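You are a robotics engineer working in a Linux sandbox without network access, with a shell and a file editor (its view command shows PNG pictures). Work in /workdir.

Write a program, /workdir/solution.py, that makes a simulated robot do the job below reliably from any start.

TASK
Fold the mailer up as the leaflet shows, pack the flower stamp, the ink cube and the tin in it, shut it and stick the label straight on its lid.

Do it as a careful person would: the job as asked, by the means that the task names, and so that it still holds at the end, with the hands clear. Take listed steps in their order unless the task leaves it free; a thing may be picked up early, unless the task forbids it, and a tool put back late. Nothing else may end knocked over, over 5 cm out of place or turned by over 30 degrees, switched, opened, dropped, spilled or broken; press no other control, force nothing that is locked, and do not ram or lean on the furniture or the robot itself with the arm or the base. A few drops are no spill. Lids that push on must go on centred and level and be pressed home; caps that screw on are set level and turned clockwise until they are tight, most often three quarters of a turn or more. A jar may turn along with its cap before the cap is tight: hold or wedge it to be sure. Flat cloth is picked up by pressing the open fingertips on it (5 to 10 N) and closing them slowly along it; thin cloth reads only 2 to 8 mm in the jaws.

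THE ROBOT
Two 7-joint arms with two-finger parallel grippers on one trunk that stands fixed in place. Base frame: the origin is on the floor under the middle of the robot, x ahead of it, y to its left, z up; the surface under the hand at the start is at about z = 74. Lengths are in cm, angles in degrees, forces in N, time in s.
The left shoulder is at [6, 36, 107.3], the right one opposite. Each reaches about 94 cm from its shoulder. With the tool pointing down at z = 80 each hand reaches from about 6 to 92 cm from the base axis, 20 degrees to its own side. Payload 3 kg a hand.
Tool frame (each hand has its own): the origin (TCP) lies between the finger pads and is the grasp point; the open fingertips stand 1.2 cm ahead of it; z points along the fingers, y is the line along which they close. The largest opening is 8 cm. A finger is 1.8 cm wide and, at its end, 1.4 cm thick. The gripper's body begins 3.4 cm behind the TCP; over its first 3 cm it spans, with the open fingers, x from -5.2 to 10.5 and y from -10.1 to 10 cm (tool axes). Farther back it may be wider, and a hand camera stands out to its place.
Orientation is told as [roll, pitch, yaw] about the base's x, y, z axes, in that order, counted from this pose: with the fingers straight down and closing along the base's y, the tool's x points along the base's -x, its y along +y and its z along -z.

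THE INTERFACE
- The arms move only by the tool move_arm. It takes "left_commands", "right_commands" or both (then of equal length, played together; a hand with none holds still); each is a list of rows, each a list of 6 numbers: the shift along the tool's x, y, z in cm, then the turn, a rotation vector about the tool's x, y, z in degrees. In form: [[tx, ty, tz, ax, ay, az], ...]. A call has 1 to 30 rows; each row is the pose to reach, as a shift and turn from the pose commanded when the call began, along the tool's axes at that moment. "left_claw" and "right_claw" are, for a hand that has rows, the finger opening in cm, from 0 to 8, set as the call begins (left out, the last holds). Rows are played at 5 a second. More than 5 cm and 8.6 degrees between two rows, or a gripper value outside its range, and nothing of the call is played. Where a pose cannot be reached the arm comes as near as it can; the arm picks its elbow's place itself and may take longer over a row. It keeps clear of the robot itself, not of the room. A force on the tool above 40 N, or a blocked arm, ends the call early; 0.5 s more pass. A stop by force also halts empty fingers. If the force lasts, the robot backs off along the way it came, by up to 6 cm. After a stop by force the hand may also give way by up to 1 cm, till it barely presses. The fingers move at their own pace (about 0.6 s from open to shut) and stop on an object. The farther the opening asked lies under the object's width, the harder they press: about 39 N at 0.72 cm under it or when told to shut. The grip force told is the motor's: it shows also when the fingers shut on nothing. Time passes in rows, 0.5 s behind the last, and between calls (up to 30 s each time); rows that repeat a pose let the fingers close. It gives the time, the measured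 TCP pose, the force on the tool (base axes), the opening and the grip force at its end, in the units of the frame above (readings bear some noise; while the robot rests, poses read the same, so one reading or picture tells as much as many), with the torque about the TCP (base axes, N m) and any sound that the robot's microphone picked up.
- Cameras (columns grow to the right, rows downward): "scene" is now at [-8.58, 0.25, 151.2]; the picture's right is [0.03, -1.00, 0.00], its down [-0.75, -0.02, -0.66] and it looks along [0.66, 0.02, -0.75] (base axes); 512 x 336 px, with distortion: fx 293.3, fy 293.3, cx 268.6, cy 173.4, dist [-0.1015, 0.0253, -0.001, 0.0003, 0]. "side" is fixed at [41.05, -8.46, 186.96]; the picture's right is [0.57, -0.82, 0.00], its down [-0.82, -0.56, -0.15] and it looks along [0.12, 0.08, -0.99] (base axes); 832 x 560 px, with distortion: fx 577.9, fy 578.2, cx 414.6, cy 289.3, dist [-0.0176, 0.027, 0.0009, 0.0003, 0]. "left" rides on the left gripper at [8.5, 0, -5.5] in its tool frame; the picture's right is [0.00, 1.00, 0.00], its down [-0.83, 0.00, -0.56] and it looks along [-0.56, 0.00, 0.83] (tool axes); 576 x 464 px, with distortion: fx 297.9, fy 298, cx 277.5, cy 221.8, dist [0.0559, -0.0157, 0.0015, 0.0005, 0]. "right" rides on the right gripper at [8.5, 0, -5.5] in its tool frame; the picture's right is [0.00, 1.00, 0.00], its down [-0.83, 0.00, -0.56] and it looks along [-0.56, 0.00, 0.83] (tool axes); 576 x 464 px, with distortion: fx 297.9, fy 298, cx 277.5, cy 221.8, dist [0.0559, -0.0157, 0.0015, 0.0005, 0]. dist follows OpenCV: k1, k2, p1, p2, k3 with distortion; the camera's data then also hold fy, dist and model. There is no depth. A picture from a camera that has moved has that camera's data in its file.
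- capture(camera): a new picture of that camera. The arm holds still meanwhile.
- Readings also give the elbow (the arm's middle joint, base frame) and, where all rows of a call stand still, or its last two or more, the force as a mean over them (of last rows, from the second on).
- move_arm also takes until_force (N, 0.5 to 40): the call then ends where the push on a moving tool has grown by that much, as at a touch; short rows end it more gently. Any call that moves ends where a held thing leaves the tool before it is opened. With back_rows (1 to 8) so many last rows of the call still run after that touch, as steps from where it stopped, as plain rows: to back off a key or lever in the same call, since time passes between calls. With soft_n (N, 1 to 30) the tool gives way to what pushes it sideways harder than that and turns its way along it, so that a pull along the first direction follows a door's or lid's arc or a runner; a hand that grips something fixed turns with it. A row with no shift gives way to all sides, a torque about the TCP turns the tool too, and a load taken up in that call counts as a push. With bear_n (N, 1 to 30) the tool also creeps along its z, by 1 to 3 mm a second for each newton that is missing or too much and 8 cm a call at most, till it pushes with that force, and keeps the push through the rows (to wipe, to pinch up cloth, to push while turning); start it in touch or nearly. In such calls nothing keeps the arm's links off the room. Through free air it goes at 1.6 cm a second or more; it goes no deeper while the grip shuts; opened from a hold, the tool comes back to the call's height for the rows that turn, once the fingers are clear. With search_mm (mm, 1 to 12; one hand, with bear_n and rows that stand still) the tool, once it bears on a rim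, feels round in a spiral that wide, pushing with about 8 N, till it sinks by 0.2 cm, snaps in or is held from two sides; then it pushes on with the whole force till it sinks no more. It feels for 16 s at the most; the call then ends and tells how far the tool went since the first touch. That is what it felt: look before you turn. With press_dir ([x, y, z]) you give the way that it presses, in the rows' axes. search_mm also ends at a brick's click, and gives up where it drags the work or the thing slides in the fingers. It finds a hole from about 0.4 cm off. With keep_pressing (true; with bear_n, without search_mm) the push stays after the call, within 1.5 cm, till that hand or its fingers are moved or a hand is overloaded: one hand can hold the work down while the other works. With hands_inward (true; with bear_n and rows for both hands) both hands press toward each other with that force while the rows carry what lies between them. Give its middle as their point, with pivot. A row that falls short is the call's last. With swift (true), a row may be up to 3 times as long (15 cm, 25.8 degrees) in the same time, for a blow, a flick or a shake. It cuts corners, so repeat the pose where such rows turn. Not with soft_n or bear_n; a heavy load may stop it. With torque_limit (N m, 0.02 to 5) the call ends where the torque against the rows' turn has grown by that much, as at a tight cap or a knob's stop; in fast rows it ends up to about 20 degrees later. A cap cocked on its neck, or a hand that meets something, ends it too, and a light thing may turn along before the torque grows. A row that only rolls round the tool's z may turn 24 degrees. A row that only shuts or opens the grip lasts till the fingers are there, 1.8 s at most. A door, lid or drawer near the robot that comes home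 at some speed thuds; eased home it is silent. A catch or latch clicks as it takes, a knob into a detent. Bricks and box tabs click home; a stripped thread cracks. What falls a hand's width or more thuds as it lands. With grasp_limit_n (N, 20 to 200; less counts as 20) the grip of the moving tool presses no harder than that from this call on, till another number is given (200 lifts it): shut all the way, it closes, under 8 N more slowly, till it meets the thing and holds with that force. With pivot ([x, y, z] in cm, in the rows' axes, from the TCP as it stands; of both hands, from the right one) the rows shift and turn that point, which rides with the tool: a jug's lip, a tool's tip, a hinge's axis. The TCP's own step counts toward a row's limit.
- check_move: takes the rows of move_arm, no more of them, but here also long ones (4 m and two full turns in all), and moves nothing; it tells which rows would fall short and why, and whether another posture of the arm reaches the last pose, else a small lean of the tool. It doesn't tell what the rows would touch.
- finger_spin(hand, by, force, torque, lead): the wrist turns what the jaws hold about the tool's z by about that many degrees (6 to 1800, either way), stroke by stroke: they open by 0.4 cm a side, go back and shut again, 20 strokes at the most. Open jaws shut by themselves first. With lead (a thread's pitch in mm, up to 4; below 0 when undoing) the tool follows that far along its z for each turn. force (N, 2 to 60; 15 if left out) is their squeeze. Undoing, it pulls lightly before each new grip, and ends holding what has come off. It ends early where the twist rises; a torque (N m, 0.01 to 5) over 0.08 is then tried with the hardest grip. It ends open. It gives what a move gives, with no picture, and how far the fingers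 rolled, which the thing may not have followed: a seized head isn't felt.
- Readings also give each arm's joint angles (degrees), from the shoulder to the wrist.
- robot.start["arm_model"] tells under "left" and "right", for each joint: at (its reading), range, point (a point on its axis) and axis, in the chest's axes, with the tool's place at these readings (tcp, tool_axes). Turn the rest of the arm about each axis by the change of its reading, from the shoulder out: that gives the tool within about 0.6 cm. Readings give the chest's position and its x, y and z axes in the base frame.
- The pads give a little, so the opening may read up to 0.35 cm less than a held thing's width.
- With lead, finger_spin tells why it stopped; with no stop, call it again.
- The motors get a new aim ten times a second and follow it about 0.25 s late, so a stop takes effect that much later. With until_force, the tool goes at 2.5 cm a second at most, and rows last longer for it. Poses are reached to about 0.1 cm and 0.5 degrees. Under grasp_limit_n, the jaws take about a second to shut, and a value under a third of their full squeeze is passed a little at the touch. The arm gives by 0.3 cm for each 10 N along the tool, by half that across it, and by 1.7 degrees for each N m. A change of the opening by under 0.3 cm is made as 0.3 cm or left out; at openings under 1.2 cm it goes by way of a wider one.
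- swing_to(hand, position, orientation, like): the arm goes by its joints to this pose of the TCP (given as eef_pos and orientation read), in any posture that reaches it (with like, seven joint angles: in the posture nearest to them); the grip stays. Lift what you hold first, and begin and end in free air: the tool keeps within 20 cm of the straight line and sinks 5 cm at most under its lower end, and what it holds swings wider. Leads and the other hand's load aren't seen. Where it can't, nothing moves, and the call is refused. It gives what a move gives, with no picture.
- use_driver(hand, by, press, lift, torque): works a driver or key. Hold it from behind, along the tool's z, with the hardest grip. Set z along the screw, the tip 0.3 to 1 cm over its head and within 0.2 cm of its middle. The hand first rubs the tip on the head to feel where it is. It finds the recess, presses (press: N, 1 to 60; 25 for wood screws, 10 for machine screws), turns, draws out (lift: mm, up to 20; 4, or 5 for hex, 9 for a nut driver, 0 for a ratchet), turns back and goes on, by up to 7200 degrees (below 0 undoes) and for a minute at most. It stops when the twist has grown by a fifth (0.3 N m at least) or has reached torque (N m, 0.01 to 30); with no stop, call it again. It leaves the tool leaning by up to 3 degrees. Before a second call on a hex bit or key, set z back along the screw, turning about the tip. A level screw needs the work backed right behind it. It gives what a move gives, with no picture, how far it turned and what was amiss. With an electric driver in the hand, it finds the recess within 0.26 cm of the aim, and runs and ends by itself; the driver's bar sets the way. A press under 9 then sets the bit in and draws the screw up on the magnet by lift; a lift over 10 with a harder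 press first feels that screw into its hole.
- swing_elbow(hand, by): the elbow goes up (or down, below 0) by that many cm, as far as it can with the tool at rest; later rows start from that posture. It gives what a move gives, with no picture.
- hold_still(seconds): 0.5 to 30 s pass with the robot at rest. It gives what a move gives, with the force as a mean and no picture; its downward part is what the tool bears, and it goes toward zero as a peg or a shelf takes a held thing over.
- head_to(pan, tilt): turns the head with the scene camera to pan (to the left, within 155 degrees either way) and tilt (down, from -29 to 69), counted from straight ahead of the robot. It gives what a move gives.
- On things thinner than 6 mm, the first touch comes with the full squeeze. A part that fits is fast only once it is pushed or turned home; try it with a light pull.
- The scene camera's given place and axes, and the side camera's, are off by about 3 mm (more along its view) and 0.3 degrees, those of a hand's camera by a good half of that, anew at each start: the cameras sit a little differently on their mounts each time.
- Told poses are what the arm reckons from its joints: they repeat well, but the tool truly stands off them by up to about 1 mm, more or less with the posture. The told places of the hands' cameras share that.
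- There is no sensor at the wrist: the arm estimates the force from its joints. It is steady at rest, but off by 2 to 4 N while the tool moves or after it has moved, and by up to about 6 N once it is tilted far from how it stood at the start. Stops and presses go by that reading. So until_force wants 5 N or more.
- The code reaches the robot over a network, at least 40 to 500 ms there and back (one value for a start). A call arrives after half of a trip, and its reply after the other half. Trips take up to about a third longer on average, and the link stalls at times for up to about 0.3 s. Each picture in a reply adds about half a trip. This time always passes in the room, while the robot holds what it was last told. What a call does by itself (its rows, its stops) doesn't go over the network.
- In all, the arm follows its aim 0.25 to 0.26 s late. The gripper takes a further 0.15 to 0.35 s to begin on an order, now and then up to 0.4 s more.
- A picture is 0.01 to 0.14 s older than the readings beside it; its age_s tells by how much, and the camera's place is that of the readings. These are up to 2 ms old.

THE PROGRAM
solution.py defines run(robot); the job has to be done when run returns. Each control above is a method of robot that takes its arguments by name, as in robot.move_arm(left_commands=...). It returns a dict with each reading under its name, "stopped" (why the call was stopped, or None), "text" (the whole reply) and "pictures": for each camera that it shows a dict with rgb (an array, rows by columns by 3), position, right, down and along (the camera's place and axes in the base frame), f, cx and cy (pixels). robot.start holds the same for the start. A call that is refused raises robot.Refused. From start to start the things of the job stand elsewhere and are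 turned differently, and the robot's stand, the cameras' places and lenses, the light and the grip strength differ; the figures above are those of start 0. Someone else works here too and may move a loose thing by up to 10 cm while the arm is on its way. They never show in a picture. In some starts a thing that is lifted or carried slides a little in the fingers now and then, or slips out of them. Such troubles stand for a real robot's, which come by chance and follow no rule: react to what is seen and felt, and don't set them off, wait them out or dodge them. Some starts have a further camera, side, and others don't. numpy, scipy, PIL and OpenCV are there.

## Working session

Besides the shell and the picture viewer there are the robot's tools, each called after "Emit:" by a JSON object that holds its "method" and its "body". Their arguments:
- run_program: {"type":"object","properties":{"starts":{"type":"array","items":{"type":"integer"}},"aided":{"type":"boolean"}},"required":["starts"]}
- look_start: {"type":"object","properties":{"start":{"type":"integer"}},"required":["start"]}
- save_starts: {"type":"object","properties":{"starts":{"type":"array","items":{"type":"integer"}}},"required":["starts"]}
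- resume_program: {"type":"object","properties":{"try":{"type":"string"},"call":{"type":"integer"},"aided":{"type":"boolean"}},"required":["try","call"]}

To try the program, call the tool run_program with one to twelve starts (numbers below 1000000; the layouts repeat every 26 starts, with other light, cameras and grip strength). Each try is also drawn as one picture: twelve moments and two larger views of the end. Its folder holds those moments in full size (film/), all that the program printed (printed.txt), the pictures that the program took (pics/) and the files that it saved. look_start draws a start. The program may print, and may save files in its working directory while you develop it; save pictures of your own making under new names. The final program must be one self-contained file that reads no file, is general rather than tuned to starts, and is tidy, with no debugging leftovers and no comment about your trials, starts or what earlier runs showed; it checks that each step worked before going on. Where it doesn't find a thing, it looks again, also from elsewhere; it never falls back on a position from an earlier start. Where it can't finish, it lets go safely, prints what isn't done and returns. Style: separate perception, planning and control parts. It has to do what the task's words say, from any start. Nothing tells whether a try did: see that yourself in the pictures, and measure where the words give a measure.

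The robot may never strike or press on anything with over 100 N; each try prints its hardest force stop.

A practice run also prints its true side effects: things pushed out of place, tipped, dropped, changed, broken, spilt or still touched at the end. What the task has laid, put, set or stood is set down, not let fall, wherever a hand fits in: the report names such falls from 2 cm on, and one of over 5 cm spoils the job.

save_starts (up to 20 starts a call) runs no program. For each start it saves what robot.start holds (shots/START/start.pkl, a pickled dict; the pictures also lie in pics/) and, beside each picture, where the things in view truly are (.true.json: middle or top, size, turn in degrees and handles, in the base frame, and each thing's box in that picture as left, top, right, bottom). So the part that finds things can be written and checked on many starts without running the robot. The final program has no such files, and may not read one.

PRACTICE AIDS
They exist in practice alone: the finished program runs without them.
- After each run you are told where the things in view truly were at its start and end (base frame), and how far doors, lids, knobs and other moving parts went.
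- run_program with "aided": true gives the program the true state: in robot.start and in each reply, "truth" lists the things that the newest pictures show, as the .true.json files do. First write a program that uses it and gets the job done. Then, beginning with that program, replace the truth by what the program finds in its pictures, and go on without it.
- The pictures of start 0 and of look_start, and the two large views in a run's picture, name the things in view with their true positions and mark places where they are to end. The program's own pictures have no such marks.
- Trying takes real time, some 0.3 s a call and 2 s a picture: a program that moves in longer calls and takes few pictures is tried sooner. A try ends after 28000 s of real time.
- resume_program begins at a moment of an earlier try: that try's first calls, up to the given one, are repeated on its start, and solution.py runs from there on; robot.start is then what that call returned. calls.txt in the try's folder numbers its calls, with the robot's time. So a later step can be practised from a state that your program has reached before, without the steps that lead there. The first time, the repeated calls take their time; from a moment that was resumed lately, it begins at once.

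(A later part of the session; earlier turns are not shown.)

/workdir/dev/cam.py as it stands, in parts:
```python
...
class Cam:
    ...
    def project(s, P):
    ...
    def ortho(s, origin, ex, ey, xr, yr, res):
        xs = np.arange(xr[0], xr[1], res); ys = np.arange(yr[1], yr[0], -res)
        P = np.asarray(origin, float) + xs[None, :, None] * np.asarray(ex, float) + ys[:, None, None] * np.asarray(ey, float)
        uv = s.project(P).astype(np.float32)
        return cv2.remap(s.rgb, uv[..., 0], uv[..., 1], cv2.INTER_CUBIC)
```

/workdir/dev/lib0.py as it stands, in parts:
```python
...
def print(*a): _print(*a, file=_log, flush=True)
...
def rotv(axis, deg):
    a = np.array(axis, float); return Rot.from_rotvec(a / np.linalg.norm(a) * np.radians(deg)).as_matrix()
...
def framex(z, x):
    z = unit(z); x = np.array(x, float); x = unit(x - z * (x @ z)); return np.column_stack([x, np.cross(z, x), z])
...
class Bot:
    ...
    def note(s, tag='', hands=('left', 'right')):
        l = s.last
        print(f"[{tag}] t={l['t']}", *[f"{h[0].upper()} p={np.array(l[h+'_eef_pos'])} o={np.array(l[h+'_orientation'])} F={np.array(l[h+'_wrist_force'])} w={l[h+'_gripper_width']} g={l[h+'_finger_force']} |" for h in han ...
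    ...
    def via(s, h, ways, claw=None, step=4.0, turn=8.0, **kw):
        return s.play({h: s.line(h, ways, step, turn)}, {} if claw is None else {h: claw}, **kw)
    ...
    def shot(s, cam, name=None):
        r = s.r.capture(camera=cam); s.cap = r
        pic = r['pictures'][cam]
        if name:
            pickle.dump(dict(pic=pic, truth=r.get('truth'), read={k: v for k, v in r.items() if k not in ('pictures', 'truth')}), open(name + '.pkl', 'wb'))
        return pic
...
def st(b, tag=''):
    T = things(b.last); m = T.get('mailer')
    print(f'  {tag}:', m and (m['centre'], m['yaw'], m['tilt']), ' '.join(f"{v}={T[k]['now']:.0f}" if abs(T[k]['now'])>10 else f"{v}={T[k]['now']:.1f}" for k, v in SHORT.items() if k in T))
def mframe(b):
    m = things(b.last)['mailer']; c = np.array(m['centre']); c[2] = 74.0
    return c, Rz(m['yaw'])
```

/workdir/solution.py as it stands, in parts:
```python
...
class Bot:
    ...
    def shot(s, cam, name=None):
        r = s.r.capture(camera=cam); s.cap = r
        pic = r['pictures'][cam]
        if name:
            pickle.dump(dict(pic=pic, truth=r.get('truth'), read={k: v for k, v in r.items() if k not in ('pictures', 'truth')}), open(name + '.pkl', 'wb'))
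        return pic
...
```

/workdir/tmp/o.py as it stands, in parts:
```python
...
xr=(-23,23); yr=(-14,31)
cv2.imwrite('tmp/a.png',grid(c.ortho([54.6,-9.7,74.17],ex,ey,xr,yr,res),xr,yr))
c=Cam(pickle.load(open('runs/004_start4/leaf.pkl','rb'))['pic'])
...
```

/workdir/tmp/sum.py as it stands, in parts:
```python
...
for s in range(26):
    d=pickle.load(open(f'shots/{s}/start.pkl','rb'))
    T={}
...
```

```bash
cd /workdir; ./L 1 220
```

```text
/workdir/runs/009_start5 01:52:06
  start: ([54.9, -21.5, 74.1], -13.0, 0) F=29 B=0.0 lid=0.0 Lo=0.0 Lt=-0.0 Lfe=-0.0 Lbe=0.0 Ro=0.0 Rfe=-0.0 Rbe=0.0
  at45: ([55.0, -21.4, 74.1], -13.0, 0) F=8.2 B=0.0 lid=-0.0 Lo=0.1 Lt=-0.0 Lfe=-0.0 Lbe=0.1 Ro=0.1 Rfe=-0.0 Rbe=0.0
  rel: ([55.0, -21.4, 74.1], -13.0, 0) F=8.2 B=0.0 lid=-0.0 Lo=0.1 Lt=-0.0 Lfe=-0.0 Lbe=0.1 Ro=0.1 Rfe=-0.0 Rbe=0.0
  at60: ([55.0, -21.4, 74.1], -13.0, 0) F=8.2 B=0.0 lid=-0.0 Lo=0.1 Lt=-0.0 Lfe=-0.0 Lbe=0.1 Ro=0.1 Rfe=-0.0 Rbe=0.0
[] t=32.0 L p=[ 53.96 -17.22  75.59] o=[   0.2  -15.  -102.8] F=[ 0.9  1.8 11.1] w=0.0 g=30.4 | R p=[ 50.91 -29.97  78.75] o=[  0.  -19.9  77.3] F=[-0.3 -0.3 -1.3] w=0.0 g=29.5 |
  rel: ([55.0, -21.4, 74.1], -13.0, 0) F=8.2 B=0.0 lid=-0.0 Lo=0.1 Lt=-0.0 Lfe=-0.0 Lbe=0.1 Ro=0.1 Rfe=-0.0 Rbe=0.0
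  at75: ([55.0, -21.4, 74.1], -13.0, 0) F=8.2 B=0.0 lid=-0.0 Lo=0.1 Lt=-0.0 Lfe=-0.0 Lbe=0.1 Ro=0.1 Rfe=-0.0 Rbe=0.0
[] t=35.9 L p=[ 53.96 -17.24  75.59] o=[   0.2  -15.  -102.8] F=[-0.2  3.3 12.2] w=0.0 g=29.5 | R p=[ 51.1  -28.95  79.2 ] o=[  0.  -19.9  77.3] F=[ 1.1 -0.9 -0.6] w=0.0 g=29.7 |
  rel: ([55.0, -21.5, 74.1], -13.0, 0) F=8.2 B=0.0 lid=-0.0 Lo=0.1 Lt=-0.0 Lfe=-0.0 Lbe=0.1 Ro=0.1 Rfe=-0.0 Rbe=0.0
  at90: ([55.0, -21.5, 74.1], -13.0, 0) F=8.2 B=0.0 lid=-0.0 Lo=0.1 Lt=-0.0 Lfe=-0.0 Lbe=0.1 Ro=0.1 Rfe=-0.0 Rbe=0.0
[] t=40.1 L p=[ 53.95 -17.22  75.61] o=[   0.2  -15.  -102.8] F=[ 0.6  1.8 10.9] w=0.0 g=30.0 | R p=[ 51.39 -27.75  79.33] o=[  0.  -19.9  77.3] F=[-0.3 -0.1 -1.1] w=0.0 g=30.3 |
  rel: ([55.0, -21.5, 74.1], -13.0, 0) F=8.2 B=0.0 lid=-0.0 Lo=0.1 Lt=-0.0 Lfe=-0.0 Lbe=0.1 Ro=0.1 Rfe=-0.0 Rbe=0.0
  at105: ([55.0, -21.5, 74.1], -13.0, 0) F=8.2 B=0.0 lid=-0.0 Lo=0.1 Lt=-0.0 Lfe=-0.0 Lbe=0.1 Ro=0.1 Rfe=-0.0 Rbe=0.0
[] t=44.3 L p=[ 53.95 -17.24  75.61] o=[   0.2  -15.  -102.8] F=[ 0.5  1.8 11.1] w=0.0 g=30.4 | R p=[ 51.65 -26.63  79.21] o=[  0.1 -19.9  77.2] F=[ 1.  -1.  -1.5] w=0.0 g=29.9 |
  rel: ([55.0, -21.5, 74.1], -13.0, 0) F=8.2 B=0.0 lid=-0.0 Lo=0.1 Lt=-0.0 Lfe=-0.0 Lbe=0.1 Ro=0.1 Rfe=-0.0 Rbe=0.0
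  at120: ([55.0, -21.5, 74.1], -13.0, 0) F=8.2 B=0.0 lid=-0.0 Lo=0.1 Lt=-0.0 Lfe=-0.0 Lbe=0.1 Ro=0.1 Rfe=-0.0 Rbe=0.0
[] t=48.5 L p=[ 53.95 -17.25  75.61] o=[   0.2  -15.  -102.8] F=[ 0.2  1.5 11.8] w=0.0 g=29.5 | R p=[ 51.91 -25.55  78.72] o=[  0.1 -19.9  77.3] F=[ 0.5 -0.5 -0.8] w=0.0 g=29.6 |
  rel: ([55.0, -21.5, 74.1], -13.0, 0) F=8.2 B=0.0 lid=-0.0 Lo=0.1 Lt=-0.0 Lfe=-0.0 Lbe=0.1 Ro=0.1 Rfe=-0.0 Rbe=0.0
  at135: ([55.0, -21.5, 74.1], -13.0, 0) F=8.2 B=0.0 lid=-0.0 Lo=0.1 Lt=-0.0 Lfe=-0.0 Lbe=0.1 Ro=0.1 Rfe=-0.0 Rbe=0.0
[] t=52.6 L p=[ 53.95 -17.26  75.61] o=[   0.2  -15.  -102.8] F=[ 0.6  0.9 11.4] w=0.0 g=30.1 | R p=[ 52.1  -24.68  78.06] o=[  0.1 -19.9  77.3] F=[-0.3 -1.5 -0.9] w=0.0 g=29.4 |
  rel: ([55.0, -21.5, 74.1], -13.0, 0) F=8.2 B=0.0 lid=-0.0 Lo=0.1 Lt=-0.0 Lfe=-0.0 Lbe=0.1 Ro=0.1 Rfe=-0.0 Rbe=0.0
  wait: ([55.0, -21.5, 74.1], -13.0, 0) F=8.2 B=0.0 lid=-0.0 Lo=0.1 Lt=-0.0 Lfe=-0.0 Lbe=0.1 Ro=0.1 Rfe=-0.0 Rbe=0.0
  wait: ([55.0, -21.5, 74.1], -13.0, 0) F=8.2 B=0.0 lid=-0.0 Lo=0.0 Lt=-0.0 Lfe=-0.0 Lbe=0.0 Ro=0.1 Rfe=-0.0 Rbe=0.0
```

```bash
cd /workdir; cat > dev/e3.py <<'E'
def run(robot):
    b = Bot(robot)
    c, M = mframe(b); W = lambda x, y, z=0: c + M @ np.array([x, y, z]); ex, ey, ez = M.T
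    RR = framex([0, 0, -1], -ey)
    def tip(y, z, lean):   # pose with the fingertip's inner edge at (y, z)
        R = rotv(ex, lean) @ RR
        return W(-4, y, z) - R @ np.array([-0.9, 0, 1.2]), R
    def at(a, r=4.5):
        a = np.radians(a); return -5.85 - r * np.cos(a) - 0.075 * np.sin(a), 0.075 + r * np.sin(a)
    st(b, 'start')
    b.via('right', [tip(-12.6, 3, 0), tip(-12.6, 0.2, 10)], step=1); st(b, 'released')
    b.via('right', [tip(-11.75, 0.2, 10), tip(-11.4, 1.4, 15), tip(-10.6, 2.4, 20), tip(*at(45), 20)], step=0.7); st(b, 'at45')
    for a0, a1 in ((45, 65), (65, 90), (90, 110), (110, 130)):
        b.via('right', [tip(*at(a), 20) for a in np.arange(max(a0 - 45, 18), a0 + 1, 8)[::-1]], step=1); st(b, 'rel')
        b.via('right', [tip(*at(a), 20) for a in list(np.arange(max(a0 - 45, 18), a1, 8)) + [a1]], step=1); st(b, f'at{a1}'); b.note()
    b.via('right', [tip(*at(a), 20) for a in np.arange(55, 130, 8)[::-1]], step=1); st(b, 'rel')
    b.last = robot.hold_still(seconds=10); st(b, 'wait')
    b.shot('left', 'l'); b.shot('right', 'r')
E
cat dev/lib0.py dev/e3.py > solution.py
```

```text
(no output)
```

Emit:
{"method": "resume_program", "body": {"try": "runs/008_start5", "call": 18, "aided": true}}

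```text
start 5: the program ran to its end; ended at 62 s after 14 calls; force stops 1, the hardest at 40 N; side effects: kit box is still touched; picture: runs/010_start5/film.png
truly, at the start (base frame, cm): mailer middle [54.8, -21.4, 74.1], turned -13.0 degrees; flower stamp middle [63.0, 15.7, 75.8], turned -111.0 degrees; mailer inside top [54.9, -21.0, 74.2], turned -13.0 degrees; ink cube middle [55.4, 19.2, 75.8], turned -121.0 degrees; tin middle [47.9, 22.7, 75.7], turned -115.0 degrees; label middle [59.8, -49.3, 81.5], turned -66.0 degrees; project board middle [55.4, 19.2, 74.4], turned -115.0 degrees; mailer tuck flap middle [60.8, 4.2, 74.1], turned to -0.0 degrees (shut 90.0, open 0.0); label feeder middle [63.8, -47.6, 77.7], turned -66.0 degrees; mailer front wall middle [52.7, -30.1, 74.1], turned to 0.0 degrees (shut 90.0, open 0.0); mailer right front ear middle [63.4, -32.5, 74.1], turned to -0.0 degrees (shut 90.0, open 0.0); mailer left lid wing middle [49.0, -1.7, 74.1], turned to 0.0 degrees (shut 90.0, open 0.0); mailer lid middle [58.8, -4.1, 74.1], turned to 0.0 degrees (shut 90.0, open 0.0); mailer right outer wall middle [66.2, -24.1, 74.1], turned to -0.0 degrees (shut 90.0, open 0.0); mailer right wall top middle [69.4, -24.9, 74.1], turned to 0.0 degrees (shut 90.0, open 0.0); mailer left front ear middle [42.1, -27.5, 74.1], turned to -0.0 degrees (shut 90.0, open 0.0)
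truly, at the end (base frame, cm): mailer middle [55.1, -21.1, 74.1], turned -14.0 degrees; flower stamp middle [63.0, 15.7, 75.8], turned -111.0 degrees; mailer inside top [55.2, -20.7, 74.2], turned -14.0 degrees; ink cube middle [55.4, 19.2, 75.8], turned -121.0 degrees; tin middle [47.9, 22.7, 75.7], turned -115.0 degrees; label middle [59.8, -49.3, 81.5], turned -66.0 degrees; mailer front wall middle [53.1, -29.8, 74.5], turned to 7.2 degrees (shut 90.0, open 0.0); mailer back wall middle [57.2, -12.4, 74.1], turned to 0.0 degrees (shut 90.0, open 0.0); mailer left front ear middle [42.4, -27.1, 74.5], turned to -0.0 degrees (shut 90.0, open 0.0); mailer left outer wall middle [43.8, -18.4, 74.1], turned to 0.0 degrees (shut 90.0, open 0.0); mailer left back ear middle [46.6, -10.0, 74.1], turned to 0.0 degrees (shut 90.0, open 0.0); mailer left wall top middle [40.5, -17.6, 74.1], turned to -0.0 degrees (shut 90.0, open 0.0); mailer right back ear middle [67.8, -15.2, 74.1], turned to 0.0 degrees (shut 90.0, open 0.0); mailer right outer wall middle [66.5, -23.9, 74.1], turned to 0.0 degrees (shut 90.0, open 0.0); mailer lid middle [59.3, -3.8, 74.1], turned to -0.0 degrees (shut 90.0, open 0.0); mailer right front ear middle [63.7, -32.2, 74.5], turned to -0.0 degrees (shut 90.0, open 0.0)
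truly, parts that move: mailer tuck flap turns from 90 (shut) to 0 (open) degrees: -0 at the start, -0 to -0 on the way, -0 at the end; mailer front wall turns from 90 (shut) to 0 (open) degrees: 0 at the start, 0 to 28.7 on the way, 7.2 at the end; mailer right front ear turns from 90 (shut) to 0 (open) degrees: -0 at the start, -0 to -0 on the way, -0 at the end; mailer left lid wing turns from 90 (shut) to 0 (open) degrees: 0 at the start, 0 to 0 on the way, 0 at the end; mailer lid turns from 90 (shut) to 0 (open) degrees: 0 at the start, 0 to 0 on the way, -0 at the end; mailer right outer wall turns from 90 (shut) to 0 (open) degrees: -0 at the start, -0 to -0 on the way, 0 at the end; mailer right wall top turns from 90 (shut) to 0 (open) degrees: 0 at the start, 0 to 0 on the way, 0 at the end; mailer left front ear turns from 90 (shut) to 0 (open) degrees: -0 at the start, -0 to -0 on the way, -0 at the end
```

```bash
cd /workdir; ./L 1 220
```

```text
/workdir/runs/010_start5 01:57:07
  start: ([54.9, -21.5, 74.1], -13.0, 0) F=29 B=0.0 lid=0.0 Lo=0.0 Lt=-0.0 Lfe=-0.0 Lbe=0.0 Ro=0.0 Rfe=-0.0 Rbe=0.0
   >> ['stopped in row 5 (right hand): the force on the tool passed its limit at 40 N (the readings are from after the stop); the commanded pose is now the measured one']
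  released: ([54.9, -21.6, 74.1], -13.0, 0) F=8.0 B=0.0 lid=-0.0 Lo=0.0 Lt=-0.0 Lfe=-0.0 Lbe=0.0 Ro=0.0 Rfe=-0.0 Rbe=0.0
  at45: ([55.1, -21.1, 74.1], -14.0, 0) F=11 B=0.0 lid=-0.0 Lo=0.0 Lt=-0.0 Lfe=-0.0 Lbe=0.0 Ro=0.0 Rfe=-0.0 Rbe=0.0
  rel: ([55.1, -21.1, 74.1], -14.0, 0) F=7.2 B=-0.0 lid=-0.0 Lo=0.0 Lt=-0.0 Lfe=-0.0 Lbe=0.0 Ro=0.0 Rfe=-0.0 Rbe=0.0
  at65: ([55.1, -21.1, 74.1], -14.0, 0) F=7.2 B=0.0 lid=-0.0 Lo=0.0 Lt=-0.0 Lfe=-0.0 Lbe=0.0 Ro=0.0 Rfe=-0.0 Rbe=0.0
[] t=34.3 L p=[ 53.91 -17.21  75.62] o=[   0.2  -14.9 -102.8] F=[ 0.7 -1.1  0.6] w=0.0 g=30.3 | R p=[ 48.97 -29.45  78.98] o=[ -0.1 -20.1  76.9] F=[ 0.5 -1.2 -0.6] w=0.0 g=0.0 |
  rel: ([55.1, -21.1, 74.1], -14.0, 0) F=7.2 B=0.0 lid=-0.0 Lo=0.0 Lt=-0.0 Lfe=-0.0 Lbe=0.0 Ro=0.0 Rfe=-0.0 Rbe=0.0
  at90: ([55.1, -21.1, 74.1], -14.0, 0) F=7.2 B=0.0 lid=-0.0 Lo=0.0 Lt=-0.0 Lfe=-0.0 Lbe=0.0 Ro=0.0 Rfe=-0.0 Rbe=0.0
[] t=38.9 L p=[ 53.91 -17.21  75.62] o=[   0.2  -14.9 -102.8] F=[-0.1 -0.8  0.3] w=0.0 g=29.8 | R p=[ 49.35 -27.69  79.43] o=[  0.  -20.1  76.9] F=[-0.3  0.  -0.1] w=0.0 g=0.1 |
  rel: ([55.1, -21.1, 74.1], -14.0, 0) F=7.2 B=0.0 lid=-0.0 Lo=0.0 Lt=-0.0 Lfe=-0.0 Lbe=0.0 Ro=0.0 Rfe=-0.0 Rbe=0.0
  at110: ([55.1, -21.1, 74.1], -14.0, 0) F=7.2 B=0.0 lid=-0.0 Lo=0.0 Lt=-0.0 Lfe=-0.0 Lbe=0.0 Ro=0.0 Rfe=-0.0 Rbe=0.0
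[] t=43.4 L p=[ 53.91 -17.21  75.62] o=[   0.2  -14.9 -102.8] F=[-0.1 -0.8 -0.1] w=0.0 g=29.9 | R p=[ 49.73 -26.15  79.11] o=[  0.  -20.1  76.9] F=[ 0.4  0.  -1.7] w=0.0 g=0.0 |
  rel: ([55.1, -21.1, 74.1], -14.0, 0) F=7.2 B=0.0 lid=-0.0 Lo=0.0 Lt=-0.0 Lfe=-0.0 Lbe=0.0 Ro=0.0 Rfe=-0.0 Rbe=0.0
  at130: ([55.1, -21.1, 74.1], -14.0, 0) F=7.2 B=0.0 lid=-0.0 Lo=0.0 Lt=-0.0 Li=-0.0 Lfe=-0.0 Lbe=0.0 Ro=0.0 Rbe=0.0
[] t=48.0 L p=[ 53.91 -17.21  75.62] o=[   0.2  -14.9 -102.8] F=[-0.5 -1.   0.1] w=0.0 g=29.5 | R p=[ 50.04 -24.8   78.34] o=[  0.  -20.1  76.9] F=[-1.1 -0.3 -0.3] w=0.0 g=0.0 |
  rel: ([55.1, -21.1, 74.1], -14.0, 0) F=7.2 B=0.0 lid=-0.0 Lo=0.0 Lt=-0.0 Lfe=-0.0 Lbe=0.0 Ro=0.0 Rfe=-0.0 Rbe=0.0
  wait: ([55.1, -21.1, 74.1], -14.0, 0) F=7.2 B=0.0 lid=-0.0 Lo=0.0 Lt=-0.0 Lfe=-0.0 Lbe=0.0 Ro=0.0 Rfe=-0.0 Rbe=0.0
```

```bash
cd /workdir; stat -c '%y %n' solution.py runs/010_start5/{solution.py,log.txt,film.png,l.pkl} runs/009_start5/{solution.py,log.txt,film.png} runs/008_start5/{solution.py,log.txt,film.png}; cat > tmp/tab.py <<'E'
import sys; sys.path.insert(0,'dev')
from cam import *; import pickle, json, glob
ims=[]
for s in range(26):
    d=pickle.load(open(f'shots/{s}/start.pkl','rb'))
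    c=Cam(d['pictures']['side']); c2=Cam(d['pictures']['scene'])
    ex=np.array([0,-1,0]); ey=np.array([1,0,0])
    im=c2.ortho([0,0,74],ex,ey,(-75,75),(15,105),0.4)[...,::-1].copy()
    for x in range(20,101,20):
        for y in range(-60,61,20): cv2.circle(im,(int((-y+75)/0.4),int((105-x)/0.4)),2,(255,0,0),-1)
    cv2.putText(im,str(s),(5,20),0,0.7,(0,255,255),2)
    ims.append(im)
while len(ims)%4: ims.append(ims[0]*0)
cv2.imwrite('tmp/a.png',np.vstack([np.hstack(ims[i:i+4]) for i in range(0,len(ims),4)]))
E
python3 tmp/tab.py
```

```text
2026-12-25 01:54:32.752082710 +0000 solution.py
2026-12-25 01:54:52.908731534 +0000 runs/010_start5/solution.py
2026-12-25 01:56:23.293173747 +0000 runs/010_start5/log.txt
1970-01-01 00:00:00.000000000 +0000 runs/010_start5/film.png
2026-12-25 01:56:25.744088112 +0000 runs/010_start5/l.pkl
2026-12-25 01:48:13.958781103 +0000 runs/009_start5/solution.py
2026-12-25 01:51:22.207168745 +0000 runs/009_start5/log.txt
1970-01-01 00:00:00.000000000 +0000 runs/009_start5/film.png
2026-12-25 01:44:56.282848234 +0000 runs/008_start5/solution.py
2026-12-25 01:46:03.066541369 +0000 runs/008_start5/log.txt
1970-01-01 00:00:00.000000000 +0000 runs/008_start5/film.png
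```

View /workdir/tmp/a.png

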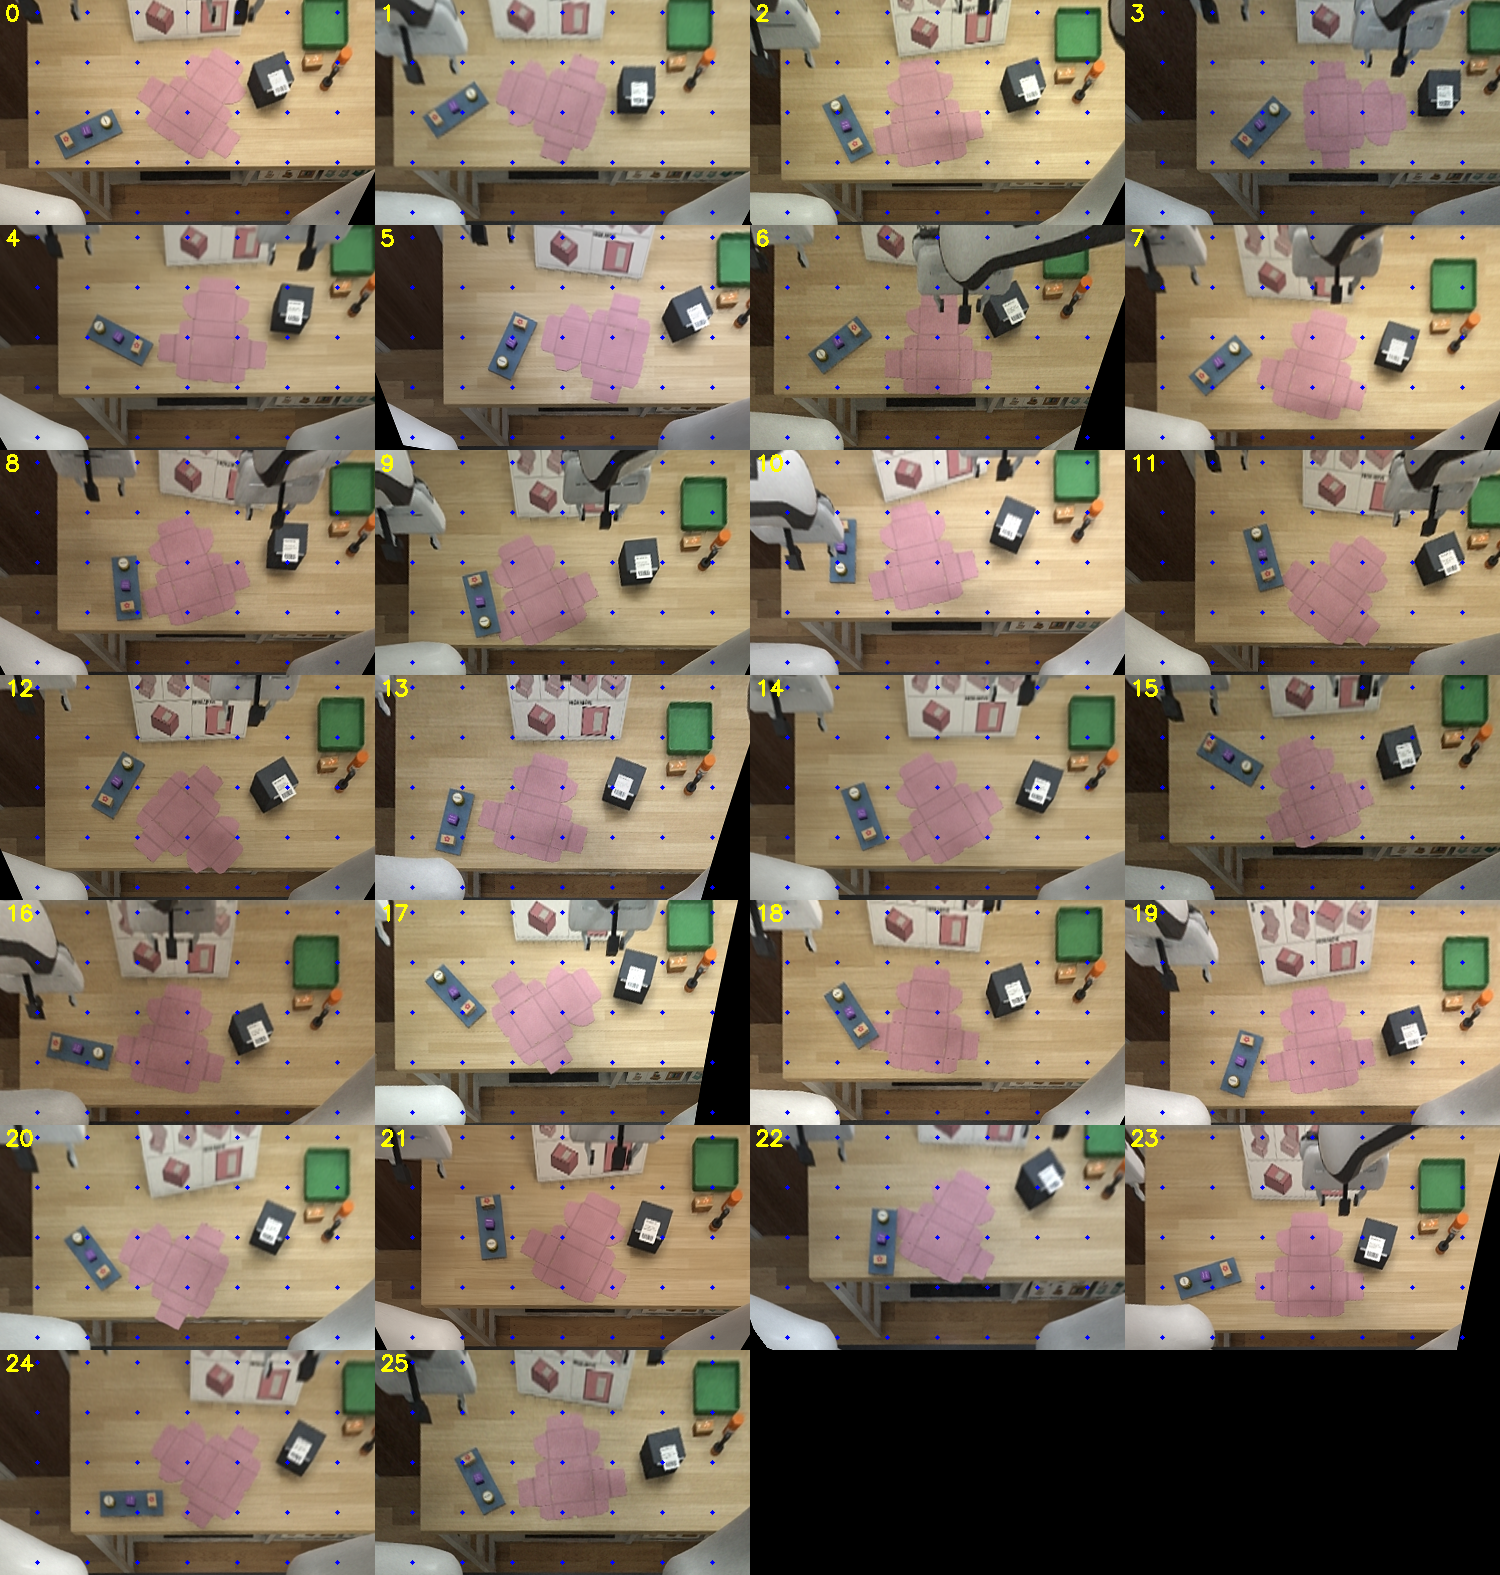

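```bash
cd /workdir; cat > tmp/h.py <<'E'
import sys; sys.path.insert(0,'dev')
from cam import *; import pickle
from scipy.spatial.transform import Rotation as Rot
R0=np.diag([-1.,1,-1])
out=[]
for n in ('hand1','hand2'):
    d=pickle.load(open(f'runs/004_start4/{n}.pkl','rb')); c=Cam(d['pic'])
    p=np.array(d['read']['left_eef_pos']); R=Rot.from_euler('xyz',d['read']['left_orientation'],degrees=True).as_matrix()@R0
    print(n,p,(c.p-p)@R)
    S=3; im=cv2.resize(c.rgb[...,::-1],None,fx=S,fy=S,interpolation=cv2.INTER_CUBIC); im=np.clip(im*1.5,0,255).astype(np.uint8)
    def box(x,y,z,col):
        import itertools
        V=np.array(list(itertools.product(x,y,z)))
        for i in range(8):
            for j in range(i):
                if bin(i^j).count('1')==1:
                    uv=(c.project(p+np.linspace(V[i],V[j],8)@R.T)+.5)*S-.5
                    cv2.polylines(im,[uv.astype(np.int32)],False,col,1)
    box((-3.15,3.15),(-10.2,10.2),(-10,-3.4),(0,255,0))
    box((-.9,.9),(4,5.4),(-3.4,1.2),(0,0,255)); box((-.9,.9),(-5.4,-4),(-3.4,1.2),(0,0,255))
    box((6.5,10.5),(-2,2),(-7.5,-3.5),(255,0,0))
    box((-5.2,-3.15),(-10,10),(-9,-5),(0,255,255))
    out.append(im[150*S:440*S,80*S:350*S])
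cv2.imwrite('tmp/a.png',np.hstack(out)[::-1,::-1])
E
python3 tmp/h.py
```

```text
Traceback (most recent call last):
  File "/workdir/tmp/h.py", line 8, in <module>
    p=np.array(d['read']['left_eef_pos']); R=Rot.from_euler('xyz',d['read']['left_orientation'],degrees=True).as_matrix()@R0
               ~~~~~~~~~^^^^^^^^^^^^^^^^
KeyError: 'left_eef_pos'
```

View /workdir/tmp/a.png

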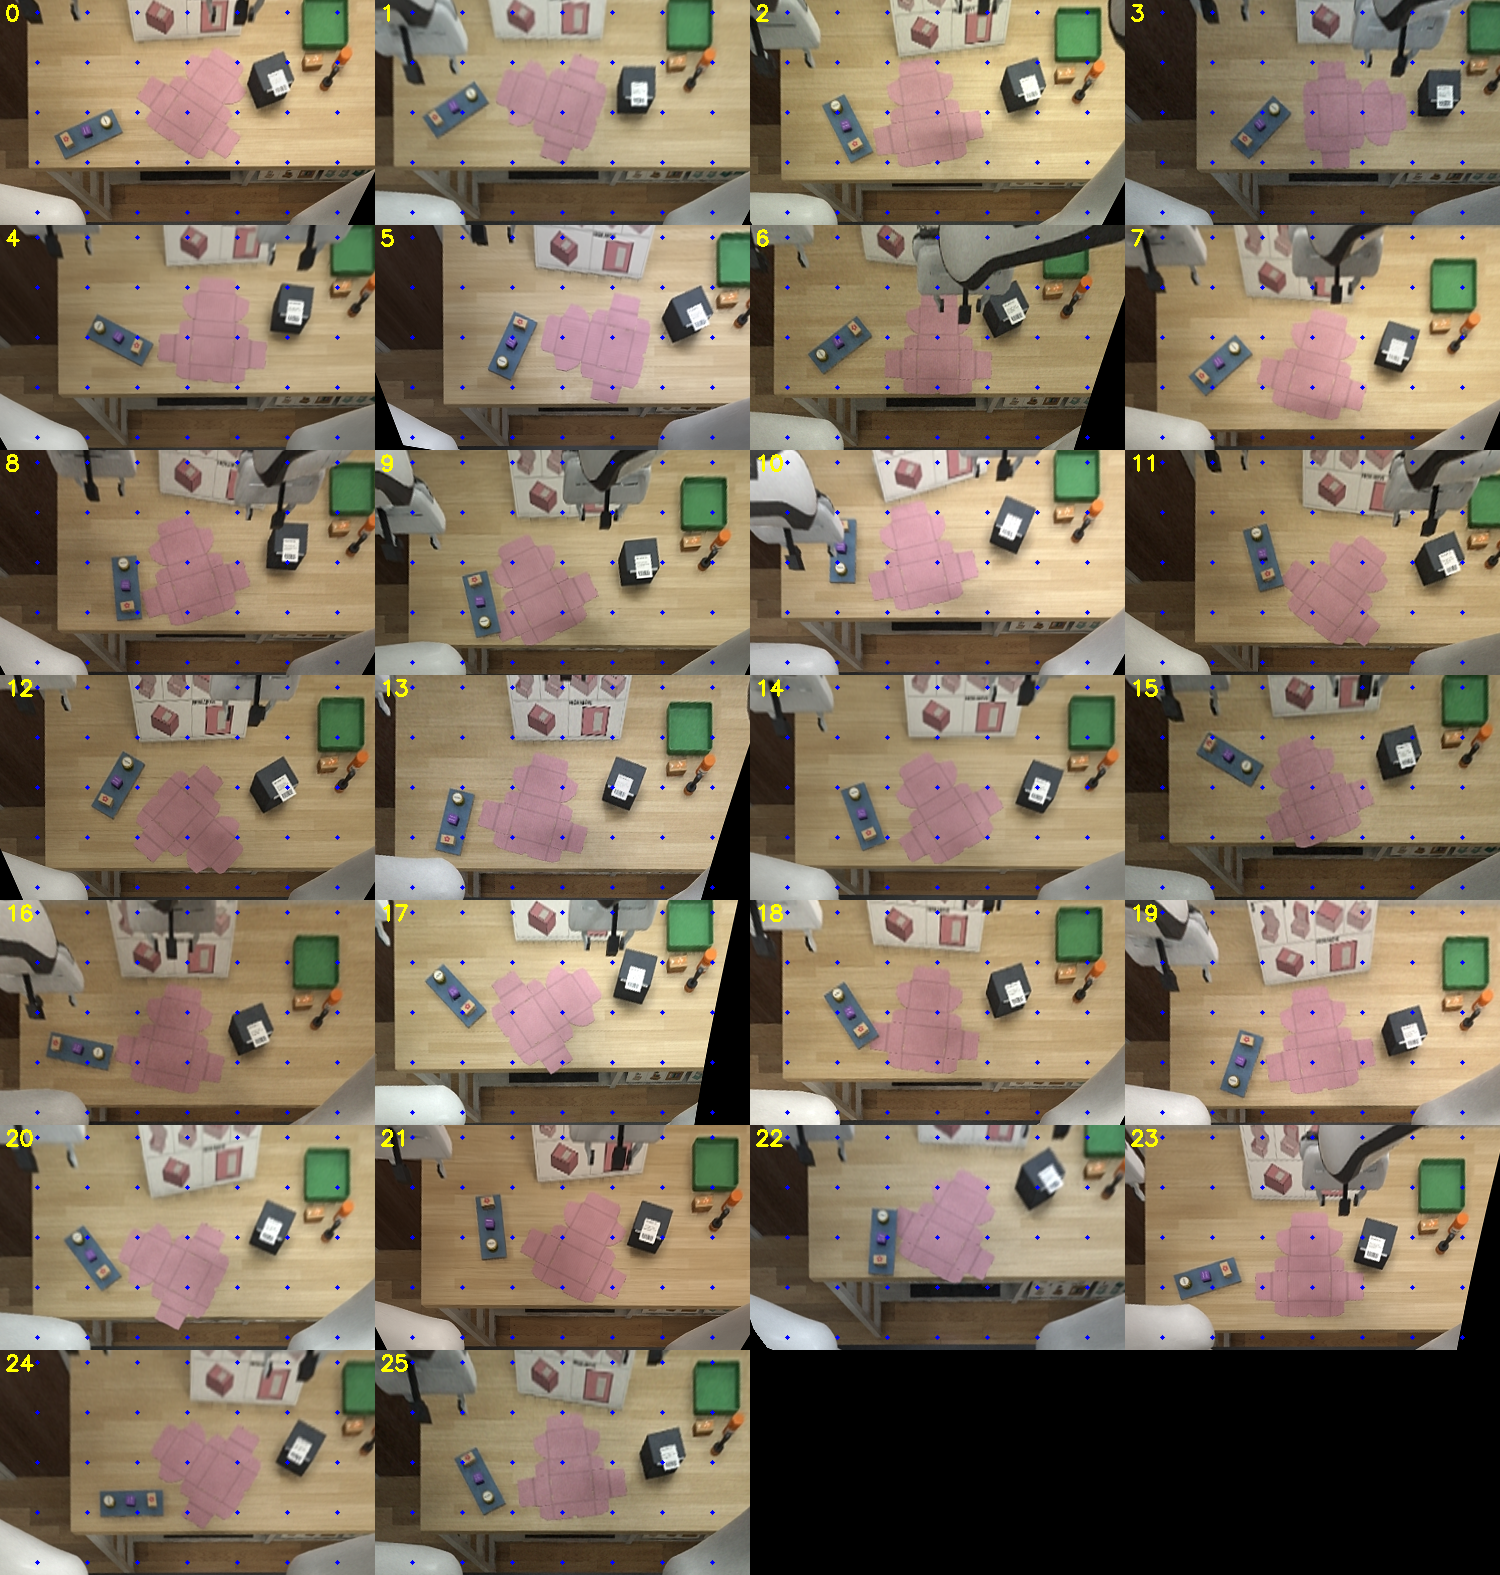

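```bash
cd /workdir; python3 - <<'E'
s=open('tmp/h.py').read()
s=s.replace("p=np.array(d['read']['left_eef_pos']); R=Rot.from_euler('xyz',d['read']['left_orientation'],degrees=True).as_matrix()@R0","print(d['read']); p=np.array([49.97,10.1,100.09]); R=Rot.from_euler('xyz',[0,0,0 if n=='hand1' else -90],degrees=True).as_matrix()@R0")
open('tmp/h.py','w').write(s)
E
rm tmp/a.png; python3 tmp/h.py
```

```text
{'stopped': None, 'text': 'taken', 'taken': ''}
hand1 [ 49.97  10.1  100.09] [  7.54 -29.65  -9.16]
{'stopped': None, 'text': 'taken', 'taken': ''}
hand2 [ 49.97  10.1  100.09] [-29.65  -7.54  -9.16]
```

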